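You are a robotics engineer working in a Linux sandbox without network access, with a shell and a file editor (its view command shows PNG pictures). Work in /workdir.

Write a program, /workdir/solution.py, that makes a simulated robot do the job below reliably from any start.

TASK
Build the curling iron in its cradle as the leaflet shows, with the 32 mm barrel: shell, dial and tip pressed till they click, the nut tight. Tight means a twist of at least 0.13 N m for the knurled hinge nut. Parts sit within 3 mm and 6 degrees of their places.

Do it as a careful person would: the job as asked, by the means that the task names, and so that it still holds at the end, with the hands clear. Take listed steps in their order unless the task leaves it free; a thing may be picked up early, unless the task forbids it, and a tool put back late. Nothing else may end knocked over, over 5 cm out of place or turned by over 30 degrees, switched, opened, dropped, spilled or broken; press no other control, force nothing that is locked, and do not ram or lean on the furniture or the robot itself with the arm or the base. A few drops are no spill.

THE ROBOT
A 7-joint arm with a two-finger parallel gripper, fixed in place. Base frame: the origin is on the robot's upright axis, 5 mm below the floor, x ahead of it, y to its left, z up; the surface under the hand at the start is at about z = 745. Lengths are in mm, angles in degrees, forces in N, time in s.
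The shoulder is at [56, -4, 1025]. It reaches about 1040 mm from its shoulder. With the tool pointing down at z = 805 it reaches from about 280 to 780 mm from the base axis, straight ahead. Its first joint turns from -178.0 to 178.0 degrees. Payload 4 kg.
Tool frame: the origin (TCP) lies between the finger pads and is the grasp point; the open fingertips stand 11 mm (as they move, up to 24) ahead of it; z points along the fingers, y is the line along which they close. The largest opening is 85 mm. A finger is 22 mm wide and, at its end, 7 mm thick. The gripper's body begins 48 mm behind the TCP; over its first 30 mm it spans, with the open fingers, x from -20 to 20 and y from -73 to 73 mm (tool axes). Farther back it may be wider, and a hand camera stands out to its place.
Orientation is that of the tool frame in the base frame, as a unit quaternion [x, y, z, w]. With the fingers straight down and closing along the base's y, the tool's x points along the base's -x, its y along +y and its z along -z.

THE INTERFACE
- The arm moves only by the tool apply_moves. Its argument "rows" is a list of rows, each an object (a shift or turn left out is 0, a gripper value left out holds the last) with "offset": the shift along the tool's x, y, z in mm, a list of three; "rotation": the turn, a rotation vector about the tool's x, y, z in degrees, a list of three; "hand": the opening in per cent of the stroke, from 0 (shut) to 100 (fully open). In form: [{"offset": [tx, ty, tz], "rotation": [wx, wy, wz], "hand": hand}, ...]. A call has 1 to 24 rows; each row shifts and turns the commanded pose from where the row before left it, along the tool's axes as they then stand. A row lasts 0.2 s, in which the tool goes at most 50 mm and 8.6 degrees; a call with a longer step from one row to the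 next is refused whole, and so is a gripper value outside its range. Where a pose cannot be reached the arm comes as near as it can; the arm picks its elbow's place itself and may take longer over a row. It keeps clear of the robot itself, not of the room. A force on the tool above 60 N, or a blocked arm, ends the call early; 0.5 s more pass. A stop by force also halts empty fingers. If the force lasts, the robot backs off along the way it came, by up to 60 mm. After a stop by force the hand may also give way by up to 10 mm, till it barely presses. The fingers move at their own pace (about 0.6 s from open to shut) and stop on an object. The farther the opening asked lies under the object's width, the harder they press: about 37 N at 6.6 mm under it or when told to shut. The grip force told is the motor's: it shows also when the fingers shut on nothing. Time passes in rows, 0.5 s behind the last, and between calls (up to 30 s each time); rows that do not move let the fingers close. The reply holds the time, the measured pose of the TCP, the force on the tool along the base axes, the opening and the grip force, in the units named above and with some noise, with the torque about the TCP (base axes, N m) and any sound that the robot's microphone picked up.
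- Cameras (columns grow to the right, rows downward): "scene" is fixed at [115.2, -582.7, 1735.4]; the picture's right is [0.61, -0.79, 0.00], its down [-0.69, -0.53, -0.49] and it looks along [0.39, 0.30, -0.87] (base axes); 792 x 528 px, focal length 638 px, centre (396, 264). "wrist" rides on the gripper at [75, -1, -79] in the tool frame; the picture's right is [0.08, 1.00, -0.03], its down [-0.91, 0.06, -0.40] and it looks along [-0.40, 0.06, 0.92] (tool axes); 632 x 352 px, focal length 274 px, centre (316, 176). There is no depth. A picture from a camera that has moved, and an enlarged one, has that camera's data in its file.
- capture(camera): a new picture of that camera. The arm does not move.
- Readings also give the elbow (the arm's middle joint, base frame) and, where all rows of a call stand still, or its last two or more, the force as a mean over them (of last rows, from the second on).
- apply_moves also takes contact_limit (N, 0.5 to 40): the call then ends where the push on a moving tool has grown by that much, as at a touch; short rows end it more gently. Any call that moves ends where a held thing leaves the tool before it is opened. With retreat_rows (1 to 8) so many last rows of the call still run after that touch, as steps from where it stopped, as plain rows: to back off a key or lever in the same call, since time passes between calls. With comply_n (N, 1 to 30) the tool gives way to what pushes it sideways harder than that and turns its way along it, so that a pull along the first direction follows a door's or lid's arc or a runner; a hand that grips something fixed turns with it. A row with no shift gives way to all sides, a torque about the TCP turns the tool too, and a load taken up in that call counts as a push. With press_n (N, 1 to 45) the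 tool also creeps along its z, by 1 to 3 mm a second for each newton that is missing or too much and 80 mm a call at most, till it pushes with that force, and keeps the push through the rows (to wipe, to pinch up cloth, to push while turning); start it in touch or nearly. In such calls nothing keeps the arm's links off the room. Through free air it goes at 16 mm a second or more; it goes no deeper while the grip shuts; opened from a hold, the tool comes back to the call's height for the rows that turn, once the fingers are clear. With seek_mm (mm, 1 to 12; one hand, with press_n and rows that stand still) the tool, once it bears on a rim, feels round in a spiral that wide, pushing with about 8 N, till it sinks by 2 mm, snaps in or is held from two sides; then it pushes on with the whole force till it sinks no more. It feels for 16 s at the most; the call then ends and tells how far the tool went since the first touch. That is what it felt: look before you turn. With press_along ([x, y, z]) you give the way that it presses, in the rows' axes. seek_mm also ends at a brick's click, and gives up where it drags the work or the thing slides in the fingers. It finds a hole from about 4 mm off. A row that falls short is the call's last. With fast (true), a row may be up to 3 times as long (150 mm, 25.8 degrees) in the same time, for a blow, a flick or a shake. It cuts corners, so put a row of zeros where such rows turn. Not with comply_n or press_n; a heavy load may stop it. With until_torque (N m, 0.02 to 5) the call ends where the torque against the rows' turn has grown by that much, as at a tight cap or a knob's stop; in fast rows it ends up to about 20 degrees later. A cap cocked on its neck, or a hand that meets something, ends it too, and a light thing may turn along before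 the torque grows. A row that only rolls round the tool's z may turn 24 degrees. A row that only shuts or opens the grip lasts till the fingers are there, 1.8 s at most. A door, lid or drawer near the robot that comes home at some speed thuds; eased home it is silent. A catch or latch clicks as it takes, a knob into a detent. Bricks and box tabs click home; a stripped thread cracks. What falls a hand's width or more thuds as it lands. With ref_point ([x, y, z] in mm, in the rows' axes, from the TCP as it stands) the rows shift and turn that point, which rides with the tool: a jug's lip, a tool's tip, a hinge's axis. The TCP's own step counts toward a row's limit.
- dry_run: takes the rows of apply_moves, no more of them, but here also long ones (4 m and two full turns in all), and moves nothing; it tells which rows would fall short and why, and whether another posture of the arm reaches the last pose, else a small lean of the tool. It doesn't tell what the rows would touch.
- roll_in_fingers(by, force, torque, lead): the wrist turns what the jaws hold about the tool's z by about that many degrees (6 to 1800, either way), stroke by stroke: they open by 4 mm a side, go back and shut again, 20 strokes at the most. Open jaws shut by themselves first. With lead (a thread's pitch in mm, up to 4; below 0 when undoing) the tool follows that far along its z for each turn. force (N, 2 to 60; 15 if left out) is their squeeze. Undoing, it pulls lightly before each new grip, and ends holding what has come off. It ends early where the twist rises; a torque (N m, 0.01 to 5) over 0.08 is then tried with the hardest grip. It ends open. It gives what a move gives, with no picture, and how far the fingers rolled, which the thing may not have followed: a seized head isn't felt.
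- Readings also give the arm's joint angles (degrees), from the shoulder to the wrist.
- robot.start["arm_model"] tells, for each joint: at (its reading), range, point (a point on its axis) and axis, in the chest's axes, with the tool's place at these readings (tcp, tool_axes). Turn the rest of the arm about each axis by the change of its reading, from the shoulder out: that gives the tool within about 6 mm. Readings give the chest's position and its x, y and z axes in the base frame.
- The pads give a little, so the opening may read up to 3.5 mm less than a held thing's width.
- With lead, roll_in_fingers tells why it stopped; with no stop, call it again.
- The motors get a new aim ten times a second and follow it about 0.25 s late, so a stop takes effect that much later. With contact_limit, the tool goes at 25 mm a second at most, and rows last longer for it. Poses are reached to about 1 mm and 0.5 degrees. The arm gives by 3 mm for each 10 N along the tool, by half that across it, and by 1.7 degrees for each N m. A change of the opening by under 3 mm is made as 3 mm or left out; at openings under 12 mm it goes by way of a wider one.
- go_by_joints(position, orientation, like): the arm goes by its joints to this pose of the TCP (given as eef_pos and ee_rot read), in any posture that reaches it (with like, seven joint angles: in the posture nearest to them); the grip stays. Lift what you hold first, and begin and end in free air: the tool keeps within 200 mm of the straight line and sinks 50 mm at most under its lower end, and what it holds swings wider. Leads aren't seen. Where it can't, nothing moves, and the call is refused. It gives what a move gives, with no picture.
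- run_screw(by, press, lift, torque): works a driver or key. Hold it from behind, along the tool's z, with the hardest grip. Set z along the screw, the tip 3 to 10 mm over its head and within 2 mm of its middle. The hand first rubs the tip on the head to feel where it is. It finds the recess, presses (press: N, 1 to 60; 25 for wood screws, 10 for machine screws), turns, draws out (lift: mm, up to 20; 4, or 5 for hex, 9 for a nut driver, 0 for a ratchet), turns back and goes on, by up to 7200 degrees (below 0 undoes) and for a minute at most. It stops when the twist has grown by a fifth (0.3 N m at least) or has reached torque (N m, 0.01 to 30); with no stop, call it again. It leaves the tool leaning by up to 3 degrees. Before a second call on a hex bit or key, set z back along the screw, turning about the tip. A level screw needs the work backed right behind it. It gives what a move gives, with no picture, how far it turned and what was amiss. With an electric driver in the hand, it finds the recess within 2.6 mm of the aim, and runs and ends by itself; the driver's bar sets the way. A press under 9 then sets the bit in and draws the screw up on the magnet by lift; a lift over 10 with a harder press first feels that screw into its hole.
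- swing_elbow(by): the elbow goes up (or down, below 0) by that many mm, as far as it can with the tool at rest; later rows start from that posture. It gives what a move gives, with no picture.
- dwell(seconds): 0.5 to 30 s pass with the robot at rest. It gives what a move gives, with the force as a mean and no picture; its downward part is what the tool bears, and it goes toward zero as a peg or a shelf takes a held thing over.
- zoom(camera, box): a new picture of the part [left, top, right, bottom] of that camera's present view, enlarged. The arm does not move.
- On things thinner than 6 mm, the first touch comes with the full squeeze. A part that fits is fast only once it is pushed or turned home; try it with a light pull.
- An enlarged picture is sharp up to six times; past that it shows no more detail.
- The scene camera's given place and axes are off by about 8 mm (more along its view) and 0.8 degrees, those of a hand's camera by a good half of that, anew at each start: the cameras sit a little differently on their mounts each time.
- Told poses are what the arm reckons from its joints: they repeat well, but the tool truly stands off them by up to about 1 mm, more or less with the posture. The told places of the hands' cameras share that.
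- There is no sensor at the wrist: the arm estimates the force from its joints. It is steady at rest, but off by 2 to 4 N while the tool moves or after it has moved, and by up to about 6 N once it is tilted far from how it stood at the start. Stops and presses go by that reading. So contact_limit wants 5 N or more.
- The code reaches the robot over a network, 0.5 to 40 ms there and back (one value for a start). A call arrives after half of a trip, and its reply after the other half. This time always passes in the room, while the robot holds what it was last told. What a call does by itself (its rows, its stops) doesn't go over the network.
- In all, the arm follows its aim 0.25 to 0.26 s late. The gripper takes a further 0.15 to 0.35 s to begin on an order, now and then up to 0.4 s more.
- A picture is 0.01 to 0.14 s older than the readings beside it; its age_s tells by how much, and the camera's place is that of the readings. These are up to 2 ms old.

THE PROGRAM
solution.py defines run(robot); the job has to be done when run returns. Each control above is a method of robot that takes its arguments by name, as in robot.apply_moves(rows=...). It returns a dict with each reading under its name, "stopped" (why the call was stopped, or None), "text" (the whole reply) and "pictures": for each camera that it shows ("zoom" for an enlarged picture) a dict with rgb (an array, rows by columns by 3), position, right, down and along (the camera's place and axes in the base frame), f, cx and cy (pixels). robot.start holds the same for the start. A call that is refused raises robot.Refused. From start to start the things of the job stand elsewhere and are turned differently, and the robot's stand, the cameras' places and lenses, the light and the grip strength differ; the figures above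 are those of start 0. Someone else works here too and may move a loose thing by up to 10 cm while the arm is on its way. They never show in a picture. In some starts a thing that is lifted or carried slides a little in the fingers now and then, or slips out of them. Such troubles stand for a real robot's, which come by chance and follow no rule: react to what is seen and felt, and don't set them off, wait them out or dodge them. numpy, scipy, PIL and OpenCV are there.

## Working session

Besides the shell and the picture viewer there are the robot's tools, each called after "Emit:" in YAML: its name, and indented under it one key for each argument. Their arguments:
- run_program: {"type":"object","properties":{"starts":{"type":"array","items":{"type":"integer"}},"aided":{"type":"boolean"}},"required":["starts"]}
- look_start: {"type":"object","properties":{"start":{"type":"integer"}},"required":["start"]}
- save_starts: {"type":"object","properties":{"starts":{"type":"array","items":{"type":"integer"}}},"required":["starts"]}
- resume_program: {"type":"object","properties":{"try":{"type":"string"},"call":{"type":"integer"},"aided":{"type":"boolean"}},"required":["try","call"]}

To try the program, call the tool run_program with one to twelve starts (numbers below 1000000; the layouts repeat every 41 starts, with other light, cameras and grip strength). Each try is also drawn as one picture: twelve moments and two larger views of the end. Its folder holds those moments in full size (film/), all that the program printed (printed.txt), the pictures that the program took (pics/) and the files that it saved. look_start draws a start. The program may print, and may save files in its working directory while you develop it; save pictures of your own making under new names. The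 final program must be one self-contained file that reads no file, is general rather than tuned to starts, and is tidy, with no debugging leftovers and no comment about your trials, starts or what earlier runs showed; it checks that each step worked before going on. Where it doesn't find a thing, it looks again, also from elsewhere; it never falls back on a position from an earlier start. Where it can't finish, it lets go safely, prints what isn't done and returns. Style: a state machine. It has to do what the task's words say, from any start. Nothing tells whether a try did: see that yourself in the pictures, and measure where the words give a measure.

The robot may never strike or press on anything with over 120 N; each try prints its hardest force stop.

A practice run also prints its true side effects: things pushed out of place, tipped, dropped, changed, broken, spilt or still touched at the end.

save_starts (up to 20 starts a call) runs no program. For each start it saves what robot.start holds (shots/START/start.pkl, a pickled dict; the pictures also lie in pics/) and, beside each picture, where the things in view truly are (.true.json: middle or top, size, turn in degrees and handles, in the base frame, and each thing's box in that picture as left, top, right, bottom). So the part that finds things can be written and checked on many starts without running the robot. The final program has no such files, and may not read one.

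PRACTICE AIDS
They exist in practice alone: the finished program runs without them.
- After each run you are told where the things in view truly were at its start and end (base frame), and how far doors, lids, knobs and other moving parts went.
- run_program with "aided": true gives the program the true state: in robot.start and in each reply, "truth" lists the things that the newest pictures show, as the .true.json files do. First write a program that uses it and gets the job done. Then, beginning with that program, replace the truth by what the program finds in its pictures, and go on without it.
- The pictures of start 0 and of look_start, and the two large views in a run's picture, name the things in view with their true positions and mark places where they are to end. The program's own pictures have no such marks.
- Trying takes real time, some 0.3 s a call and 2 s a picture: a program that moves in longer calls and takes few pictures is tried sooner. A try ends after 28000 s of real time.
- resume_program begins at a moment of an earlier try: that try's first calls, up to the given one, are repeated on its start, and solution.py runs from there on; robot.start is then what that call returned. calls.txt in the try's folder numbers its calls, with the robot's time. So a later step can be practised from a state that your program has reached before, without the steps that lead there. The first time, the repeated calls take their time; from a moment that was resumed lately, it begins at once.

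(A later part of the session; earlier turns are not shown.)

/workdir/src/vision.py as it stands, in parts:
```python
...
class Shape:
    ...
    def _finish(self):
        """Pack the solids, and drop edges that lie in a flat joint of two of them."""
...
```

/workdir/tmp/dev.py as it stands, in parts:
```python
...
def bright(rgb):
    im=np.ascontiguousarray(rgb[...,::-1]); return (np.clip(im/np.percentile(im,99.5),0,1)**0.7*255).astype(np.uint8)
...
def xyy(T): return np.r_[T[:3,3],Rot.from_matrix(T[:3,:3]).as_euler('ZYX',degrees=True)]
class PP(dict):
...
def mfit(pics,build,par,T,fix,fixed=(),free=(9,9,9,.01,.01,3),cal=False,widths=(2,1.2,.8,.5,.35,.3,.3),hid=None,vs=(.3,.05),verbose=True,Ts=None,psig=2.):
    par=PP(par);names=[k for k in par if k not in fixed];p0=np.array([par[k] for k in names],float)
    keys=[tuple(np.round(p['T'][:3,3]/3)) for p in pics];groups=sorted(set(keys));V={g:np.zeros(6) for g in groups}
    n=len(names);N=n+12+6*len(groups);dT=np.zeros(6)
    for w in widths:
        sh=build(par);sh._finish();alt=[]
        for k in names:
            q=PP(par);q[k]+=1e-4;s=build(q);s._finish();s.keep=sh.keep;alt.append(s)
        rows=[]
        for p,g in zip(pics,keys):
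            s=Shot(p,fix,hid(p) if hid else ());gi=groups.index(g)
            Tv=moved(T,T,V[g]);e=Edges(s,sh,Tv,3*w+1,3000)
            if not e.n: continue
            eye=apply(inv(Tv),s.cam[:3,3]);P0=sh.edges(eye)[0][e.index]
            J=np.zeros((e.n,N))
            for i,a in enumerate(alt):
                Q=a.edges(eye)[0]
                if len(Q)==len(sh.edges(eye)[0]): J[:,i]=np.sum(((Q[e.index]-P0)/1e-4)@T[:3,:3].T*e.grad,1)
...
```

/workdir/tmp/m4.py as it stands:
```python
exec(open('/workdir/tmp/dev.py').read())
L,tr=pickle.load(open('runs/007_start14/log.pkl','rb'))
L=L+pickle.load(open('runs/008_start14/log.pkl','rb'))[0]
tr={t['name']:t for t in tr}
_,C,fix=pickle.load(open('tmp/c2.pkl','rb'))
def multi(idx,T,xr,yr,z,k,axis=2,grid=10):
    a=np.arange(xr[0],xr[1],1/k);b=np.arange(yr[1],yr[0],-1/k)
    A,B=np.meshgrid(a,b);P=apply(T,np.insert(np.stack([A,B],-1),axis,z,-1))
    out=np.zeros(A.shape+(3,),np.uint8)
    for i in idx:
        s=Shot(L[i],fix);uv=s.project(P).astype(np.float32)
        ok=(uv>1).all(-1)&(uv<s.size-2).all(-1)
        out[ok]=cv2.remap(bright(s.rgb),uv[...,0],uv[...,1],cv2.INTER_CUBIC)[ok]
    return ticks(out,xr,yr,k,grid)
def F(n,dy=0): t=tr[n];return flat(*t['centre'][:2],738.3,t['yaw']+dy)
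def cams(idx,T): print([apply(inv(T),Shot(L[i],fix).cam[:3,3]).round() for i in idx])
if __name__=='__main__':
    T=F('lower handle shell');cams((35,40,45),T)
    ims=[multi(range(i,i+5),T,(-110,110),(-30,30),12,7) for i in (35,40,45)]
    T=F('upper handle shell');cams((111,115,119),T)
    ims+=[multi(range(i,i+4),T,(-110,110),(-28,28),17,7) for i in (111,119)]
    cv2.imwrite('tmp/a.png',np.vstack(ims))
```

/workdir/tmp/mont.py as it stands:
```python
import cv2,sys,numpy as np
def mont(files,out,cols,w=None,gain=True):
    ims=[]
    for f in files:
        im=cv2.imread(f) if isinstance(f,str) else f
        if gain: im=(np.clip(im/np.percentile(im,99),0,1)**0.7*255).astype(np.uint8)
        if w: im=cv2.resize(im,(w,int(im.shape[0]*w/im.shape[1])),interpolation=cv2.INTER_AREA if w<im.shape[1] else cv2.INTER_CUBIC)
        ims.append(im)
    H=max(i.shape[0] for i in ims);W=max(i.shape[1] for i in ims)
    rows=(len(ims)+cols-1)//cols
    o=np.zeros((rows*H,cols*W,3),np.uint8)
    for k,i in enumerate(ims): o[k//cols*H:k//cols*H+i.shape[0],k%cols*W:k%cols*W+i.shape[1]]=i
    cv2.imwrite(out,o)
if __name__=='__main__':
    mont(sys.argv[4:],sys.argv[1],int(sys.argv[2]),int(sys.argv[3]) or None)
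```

View /workdir/tmp/leaf.png

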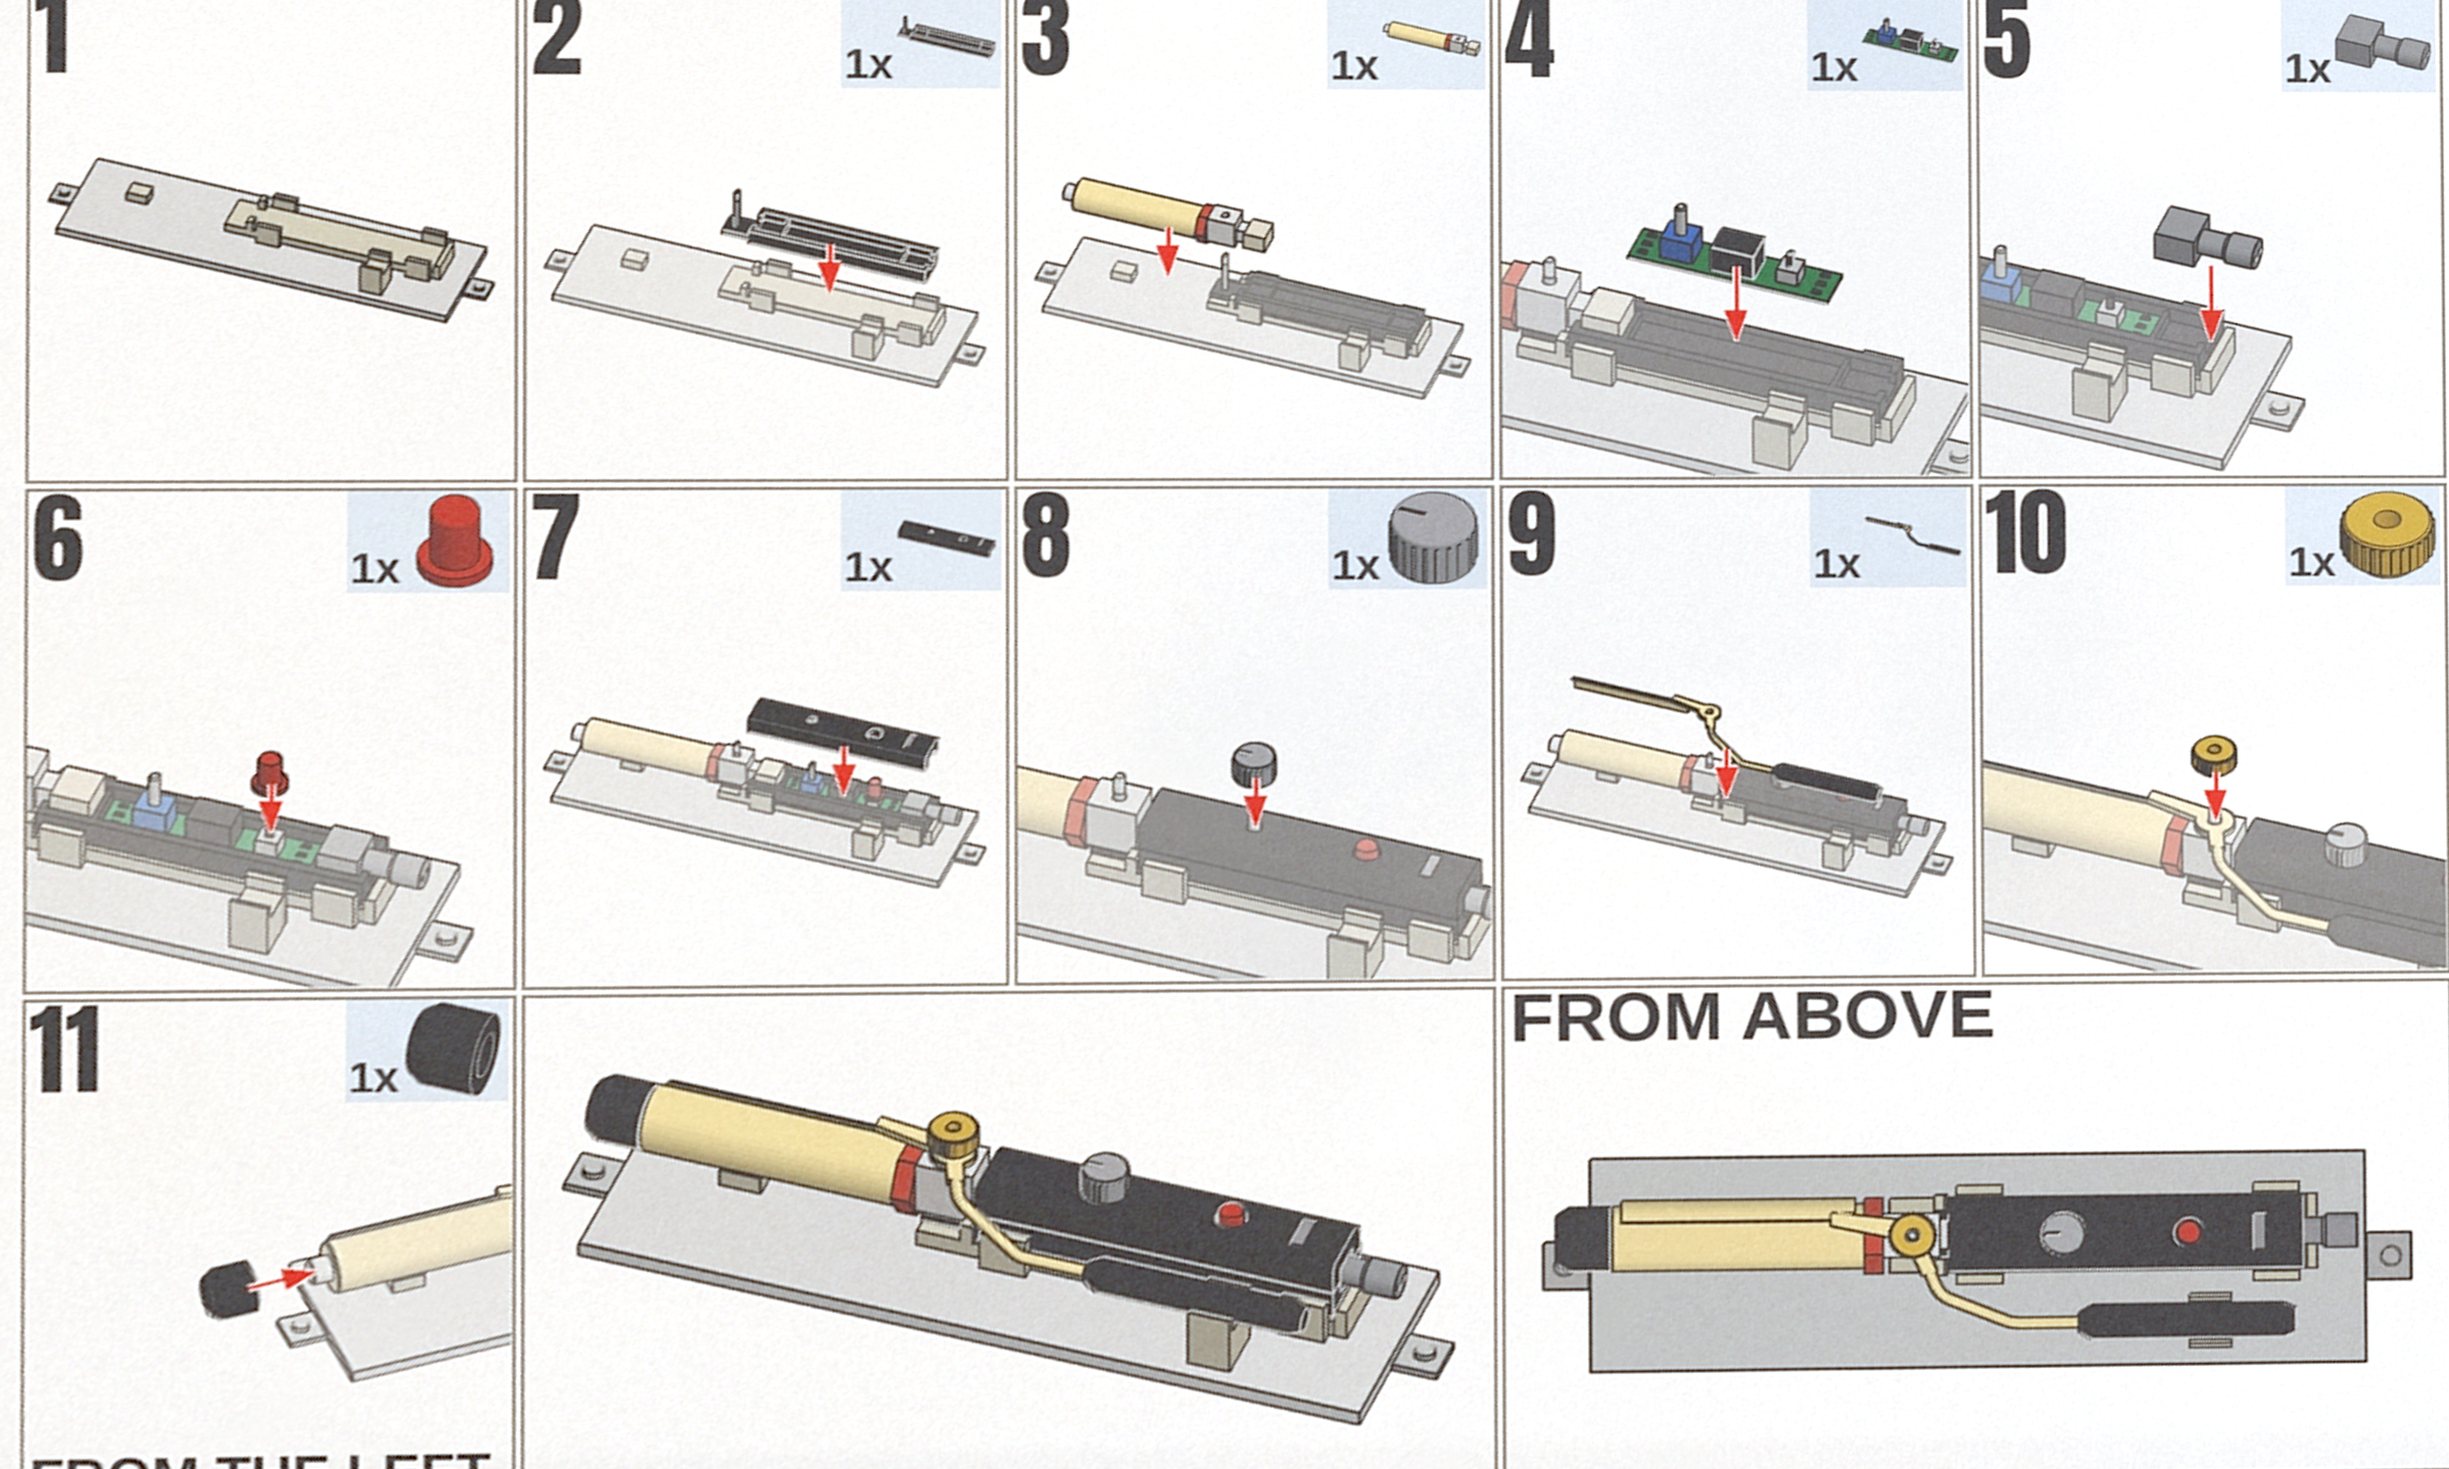

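View /workdir/start0/pics/000_scene.png

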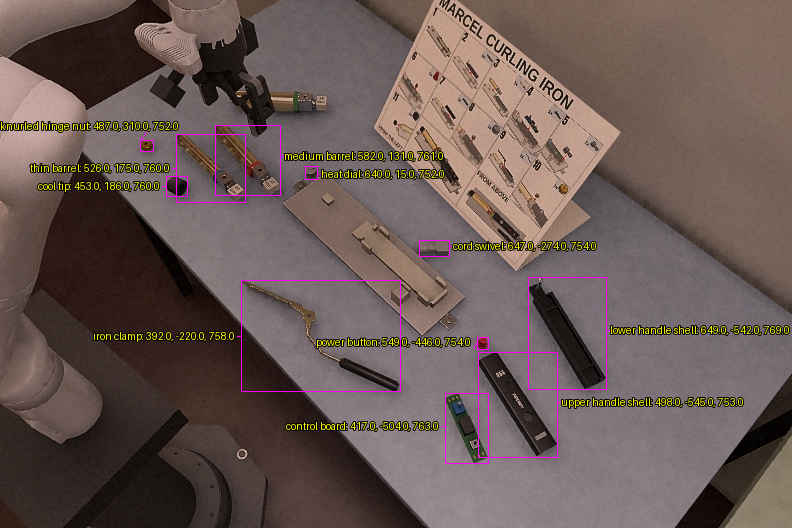

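```bash
cd /workdir; python3 - <<'E'
import re
s=open('tmp/dev.py').read()
s=s.replace("q=PP(par);q[k]+=1e-4;s=build(q);s._finish();s.keep=sh.keep;alt.append(s)",
"q=PP(par);q[k]+=1e-4;s=build(q);s._finish()\n            if len(s.keep)!=len(sh.keep): s=sh\n            s.keep=sh.keep;alt.append(s)")
open('tmp/dev.py','w').write(s)
E
time python3 tmp/m6.py lower barrel clamp
```

```text
lower handle shell
share 0.89 pose [ 538.41 -392.84  737.98  -85.25   -0.02    0.03] fix [0.34 6.88 0.52] [-0.07 -0.04 -0.24]
L=85.22, e=4.05, wi=12.43, w=18.01, cy=2.60, cz=3.33, fz=8.35, ny=7.89, nz=9.28(±0.2), nz0=9.42(±0.3), r0=-56.44, r1=-56.44, r2=55.32, r3=57.62(±0.2), rz=14.84(±0.2), t0=-112.60(±0.3), ty=10.60, tz=5.38(±0.2), sx=-102.35(±0.2), sr=2.99, sz=49.21(±0.3), sc=1.02(±0.2)
view offsets [-0.1 -0.1 -0.2] [-0.  -0.   0.2] [-0.1 -0.1  0. ] [ 0.  -0.  -0.1] [0.2 0.3 0.1]
medium barrel
share 0.92 pose [487.93 199.7  738.06 -97.24  -0.14  -0.22] fix [0.34 6.88 0.52] [-0.07 -0.04 -0.24]
b0=-13.95, b1=12.91, by=10.89, bz0=4.78(±0.2), bz1=33.28, hr=3.56, R=18.80, c0=-23.04, t0=-143.26(±0.2), tr=16.01, s0=-154.36(±0.3), sr=7.91(±0.2), p0=21.88, p1=42.17(±0.2), ny=5.61, nz0=9.29(±0.4), nz1=22.43(±0.3), py=11.72, pz0=8.36(±0.3), pz1=24.73(±0.2)
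view offsets [-0.4  0.1 -0. ] [-0.2  0.1  0.2] [ 0.1 -0.2 -0. ] [-0.  0. -0.] [-0.   0.1 -0.1] [0.2 0.1 0.1] [ 0.1  0.  -0.1] [ 0.3 -0.3 -0.1]
iron clamp
share 0.81 pose [ 369.05 -154.78  737.98   90.46    0.03    0.03] fix [0.34 6.88 0.52] [-0.07 -0.04 -0.24]
z0=20.77(±0.6), z1=25.04(±0.5), R=10.01, r=3.43, hy=-44.00, hz=8.54(±0.6), h0=78.17(±0.2), h1=85.52(±0.2), h2=177.41(±0.5), h3=183.66(±0.6), hr=8.47, hr0=3.95(±0.2), hr1=5.78(±0.4), ay=-16.52(±0.7), az=22.87(±0.7), bx=13.58(±0.3), by=-30.23(±0.2), bz=22.72(±0.6), cx=47.02(±0.3), wr=2.69, a0y=-1.43, a1x=-38.95(±0.2), a1y=5.40, a2y=11.60, a3y=8.02, nl=20.53(±0.2), nw=3.63, na=-66.59(±0.3), s0=-10.52(±0.5), s1=63.64(±0.3), sr=18.83, sz=3.49(±0.6), sx0=-137.34(±0.8), sx1=-23.78(±0.4)
view offsets [-0. -0.  0.] [ 0.2 -0.2  0. ] [ 0.2 -0.2 -0.1] [-0.1  0.3 -0.1] [-0.2  0.2  0.1] [0.  0.1 0.1] [-0.1 -0.1 -0.1]
real	0m33.097s
user	0m38.854s
sys	0m0.327s
```

View /workdir/tmp/a.png

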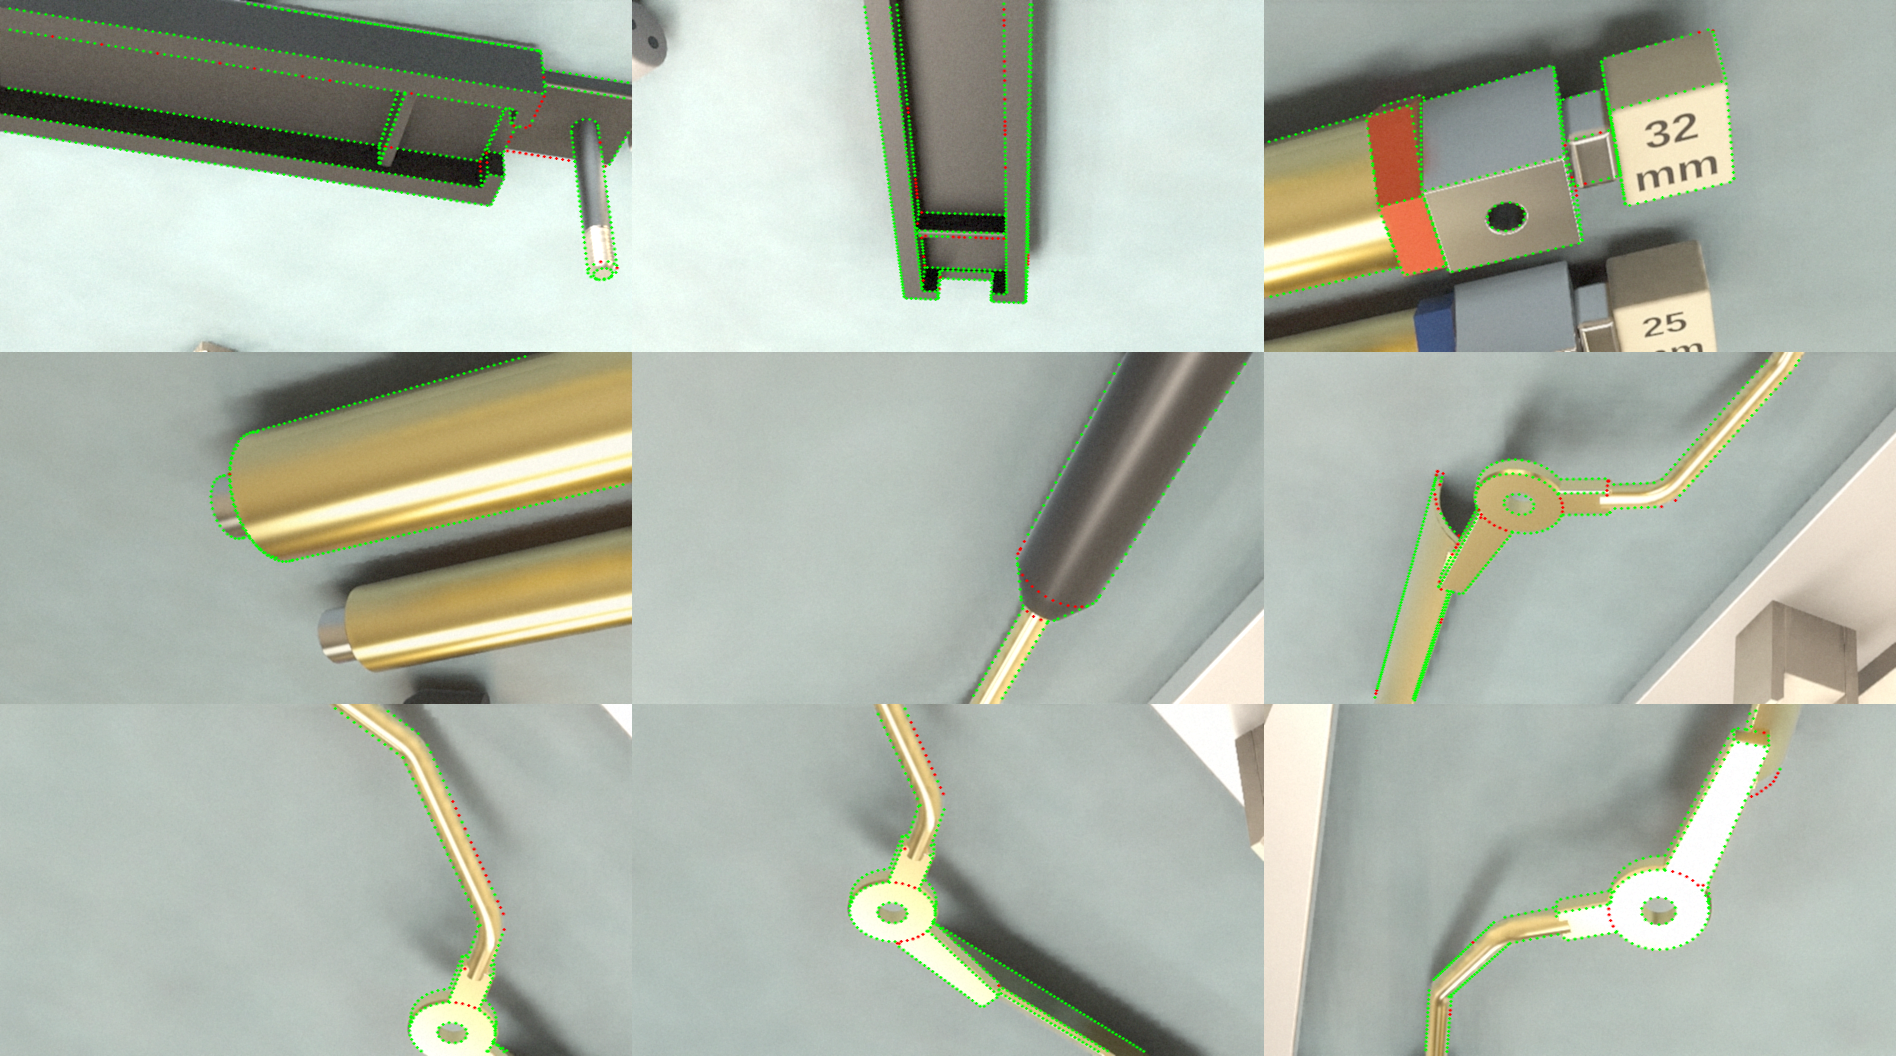

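```bash
cd /workdir; python3 - <<'E'
import pickle
p,T,f=pickle.load(open('tmp/c2.pkl','rb')) if False else (None,None,None)
exec(open('tmp/dev.py').read())
p,T,f=pickle.load(open('tmp/c2.pkl','rb'))
print({k:round(v,2) for k,v in p.items()})
for n,(p,T) in pickle.load(open('tmp/parts.pkl','rb')).items(): print(n,xyy(T),{k:round(float(v),2) for k,v in p.items()})
E
ls runs/008_start14 runs/008_start14/film | head -40; cat runs/008_start14/calls.txt | head -20
```

```text
{'px0': np.float64(-169.95), 'px1': np.float64(199.36), 'py0': np.float64(-65.63), 'py1': np.float64(39.41), 'pz': np.float64(8.05), 'bx0': np.float64(-28.39), 'bx1': np.float64(170.34), 'by': np.float64(18.49), 'bz': np.float64(16.76), 'c0': np.float64(3.6), 'c1': np.float64(25.56), 'c2': np.float64(145.77), 'c3': np.float64(167.61), 'cy0': np.float64(18.32), 'cy1': np.float64(24.5), 'cz': np.float64(29.96), 'ch': np.float64(1.45), 'chz': np.float64(3.88), 's0': np.float64(-7.0), 's1': -1, 'sy0': np.float64(12.12), 'sy1': np.float64(19.9), 'sz': np.float64(27.52), 'h0': np.float64(114.85), 'h1': np.float64(134.67), 'hy': np.float64(-43.95), 'hi': np.float64(9.9), 'ho': np.float64(13.38), 'hz': np.float64(40.17), 'hs': np.float64(30.04), 'ey': np.float64(18.52), 'e0': np.float64(169.97), 'e1': np.float64(176.21), 'ez': np.float64(24.58), 'r0': np.float64(-125.66), 'r1': np.float64(-105.92), 'ry': np.float64(7.75), 'rz': np.float64(16.96), 't': np.float64(21.96), 'tw': np.float64(11.39), 'tz': np.float64(3.57)}
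lower handle shell [ 538.41 -392.84  737.98  -85.25   -0.02    0.03] {'L': 85.22, 'e': 4.05, 'wi': 12.43, 'w': 18.01, 'cy': 2.6, 'cz': 3.33, 'fz': 8.35, 'h': 17.0, 'ny': 7.89, 'nz': 9.28, 'nz0': 9.42, 'r0': -56.44, 'r1': -56.44, 'r2': 55.32, 'r3': 57.62, 'rz': 14.84, 't0': -112.6, 'ty': 10.6, 'tz': 5.38, 'sx': -102.35, 'sr': 2.99, 'sz': 49.21, 'sc': 1.02}
upper handle shell [ 300.34 -514.67  738.27 -166.72   -0.01   -0.  ] {'L': 85.13, 'w': 17.8, 'h': 17.0, 'r': 7.92, 'x1': -30.04, 'r1': 3.96, 'x2': 30.05, 'r2': 7.02, 'm0': 60.96, 'm1': 67.24, 'my': 9.15, 'mz': 0.46}
medium barrel [487.93 199.7  738.06 -97.24  -0.14  -0.22] {'az': 16.5, 'b0': -13.95, 'b1': 12.91, 'by': 10.89, 'bz0': 4.78, 'bz1': 33.28, 'hr': 3.56, 'R': 18.8, 'c0': -23.04, 't0': -143.26, 'tr': 16.01, 's0': -154.36, 'sr': 7.91, 'p0': 21.88, 'p1': 42.17, 'ny': 5.61, 'nz0': 9.29, 'nz1': 22.43, 'py': 11.72, 'pz0': 8.36, 'pz1': 24.73}
control board [ 285.51 -389.86  738.8  -150.44    0.02    0.01] {'L': 54.71, 'w': 11.82, 't': 1.6, 'px': -29.61, 'pl': 8.82, 'pw': 7.84, 'pz': 15.9, 'sr': 3.0, 'sz': 35.32, 'r0': -9.97, 'r1': 13.23, 'rw': 8.68, 'rz': 18.57, 'kx': 30.53, 'kw': 5.79, 'kz': 11.05, 'kr': 1.83, 'kt': 19.64, 'gy': 7.02, 'g0': 44.93, 'g1': 50.81, 'gw': 0.97}
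cord swivel [ 430.9  -416.29  737.52   39.02    0.52   -0.28] {'L': 10.27, 'w': 11.53, 'h': 18.0, 'az': 9.8, 'r0': 6.86, 'x0': 24.42, 'x1': 26.36, 'r1': 8.48, 'x2': 41.0}
power button [ 388.98  423.88  738.41 -167.      0.01   -0.  ] {'R': 8.99, 't': 2.8, 'r': 5.89, 'h': 19.0}
heat dial [ 355.27 -403.64  737.9   147.01    0.     -0.  ] {'R': 10.34, 'h': 14.0}
knurled hinge nut [413.93  92.94 738.11 130.     0.     0.01] {'R': 10.48, 'z0': 3.62, 'h': 14.0, 'c': 0.01, 'r': 3.12}
cool tip [ 398.65  364.36  737.97 -117.94    0.03   -0.  ] {'R': 15.76, 'L': 12.92, 'x': -7.39, 'r': 11.63, 'hr': 8.35}
iron clamp [ 369.05 -154.78  737.98   90.46    0.03    0.03] {'z0': 20.77, 'z1': 25.04, 'R': 10.01, 'r': 3.43, 'hy': -44.0, 'hz': 8.54, 'h0': 78.17, 'h1': 85.52, 'h2': 177.41, 'h3': 183.66, 'hr': 8.47, 'hr0': 3.95, 'hr1': 5.78, 'ax': 7.0, 'ay': -16.52, 'az': 22.87, 'bx': 13.58, 'by': -30.23, 'bz': 22.72, 'cx': 47.02, 'wr': 2.69, 'a0x': -8.0, 'a0y': -1.43, 'a1x': -38.95, 'a1y': 5.4, 'a2y': 11.6, 'a3y': 8.02, 'nl': 20.53, 'nw': 3.63, 'na': -66.59, 's0': -10.52, 's1': 63.64, 'sr': 18.83, 'sz': 3.49, 'st': 1.5, 'sx0': -137.34, 'sx1': -23.78}
runs/008_start14:
calls.txt
film
film.png
log.pkl
pics
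printed.txt
solution.py

runs/008_start14/film:
00_0s.png
01_24s.png
02_35s.png
03_57s.png
04_76s.png
05_87s.png
06_107s.png
07_128s.png
08_152s.png
09_177s.png
10_202s.png
11_225s.png
1 3.0 s go_by_joints
2 4.0 s dwell
3 4.0 s zoom
4 4.0 s zoom
5 4.1 s zoom
6 4.1 s zoom
7 4.1 s zoom
8 13.8 s go_by_joints
9 14.8 s dwell
10 14.8 s zoom
11 14.8 s zoom
12 14.8 s zoom
13 14.8 s zoom
14 14.8 s zoom
15 23.8 s go_by_joints
16 24.8 s dwell
17 24.8 s zoom
18 24.8 s zoom
19 24.8 s zoom
20 24.9 s zoom
```

```bash
cd /workdir; python3 - <<'E'
exec(open('tmp/m4.py').read().split("if __name")[0])
print([(i,L[i]['tag'],L[i]['gap'],round(L[i]['f'])) for i in range(130,len(L))][:30])
S=pickle.load(open('runs/006_start14/log.pkl','rb'))
ims=[bright(S[4]['rgb'])]+[bright(L[i]['rgb']) for i in (134,138,140,144,145)]
mont(ims,'tmp/a.png',3,gain=False)
E
```

```text
[(130, 'cool tip', 85.1, 1475), (131, 'cool tip', 85.1, 1475), (132, 'cool tip', 85.1, 1463), (133, 'cool tip', 85.1, 1458), (134, 'fingers', 85.1, 575), (135, 'fingers', 85.1, 575), (136, 'fingers', 59.2, 575), (137, 'fingers', 59.2, 575), (138, 'fingers', 41.9, 575), (139, 'fingers', 41.9, 575), (140, 'fingers', 25.3, 575), (141, 'fingers', 25.3, 575), (142, 'fingers', 13.1, 575), (143, 'fingers', 13.1, 575), (144, 'fingers', 0.0, 575), (145, 'fingers', 0.0, 575), (146, 'lower handle shell', 85.1, 441), (147, 'lower handle shell', 85.1, 1176), (148, 'lower handle shell', 85.1, 1176), (149, 'lower handle shell', 85.1, 1176), (150, 'lower handle shell', 85.1, 1176), (151, 'lower handle shell', 85.1, 440), (152, 'lower handle shell', 85.1, 1176), (153, 'lower handle shell', 85.1, 1176), (154, 'lower handle shell', 85.1, 1176), (155, 'lower handle shell', 85.1, 1176), (156, 'medium barrel', 85.1, 441), (157, 'medium barrel', 85.1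, 1176), (158, 'medium barrel', 85.1, 1176), (159, 'medium barrel', 85.1, 1176)]
```

View /workdir/tmp/a.png

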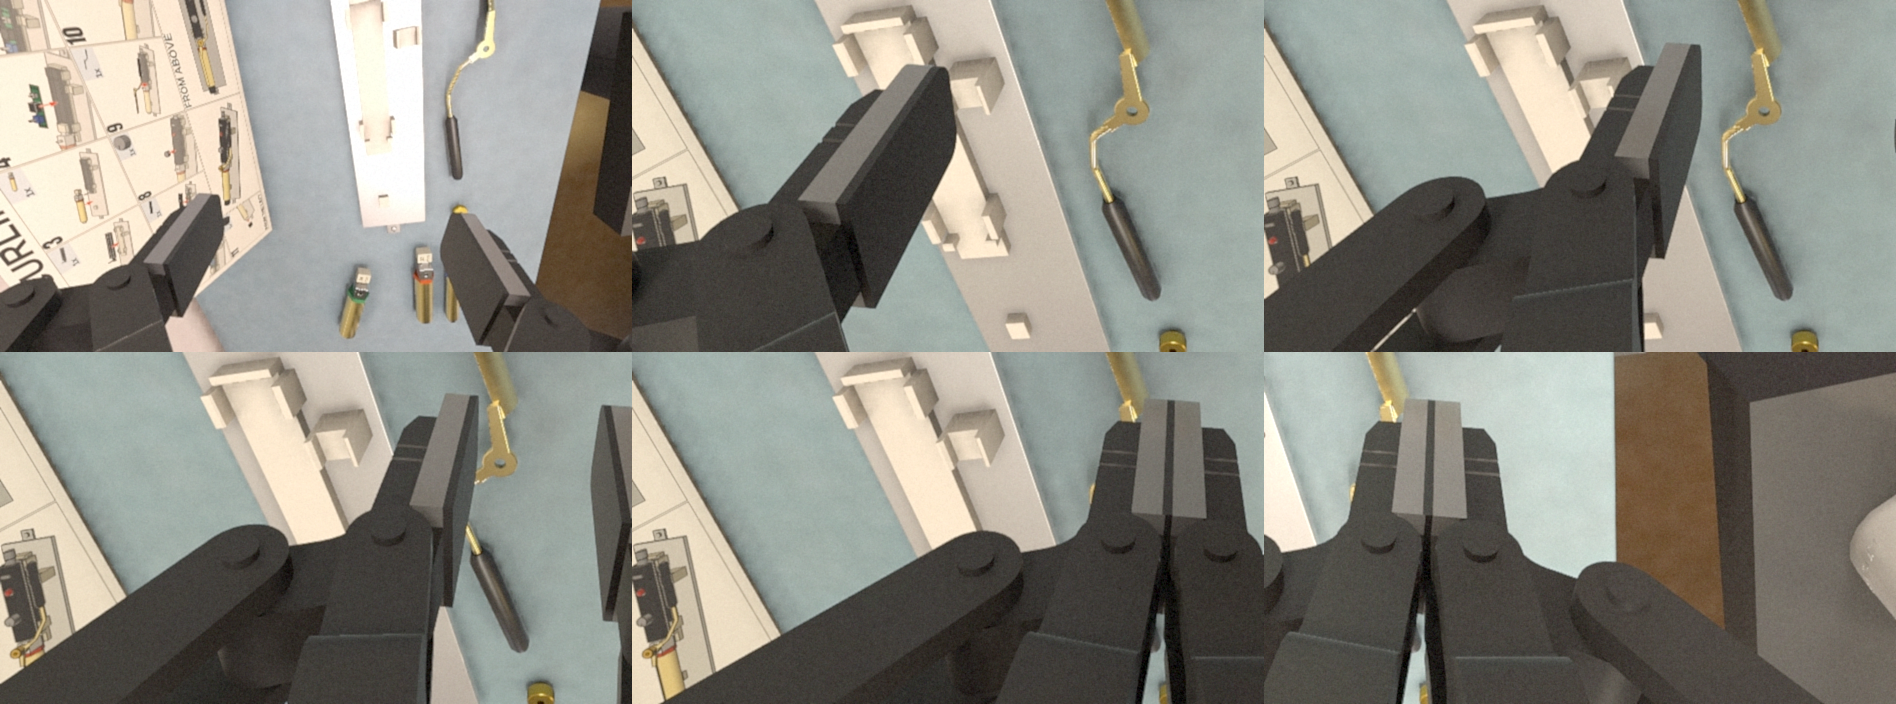

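```bash
cd /workdir; python3 - <<'E'
exec(open('tmp/m4.py').read().split("if __name")[0])
ims=[multi([144,145],L[144]['T'],(-70,70),(-75,30),x,6,axis=0) for x in (7.5,13.5,19.5)]
ims+=[multi([134],L[134]['T'],(-100,40),(-75,30),x,6,axis=0) for x in (7.5,13.5,19.5)]
mont(ims,'tmp/a.png',3,gain=False)
E
```

```text
(no output)
```

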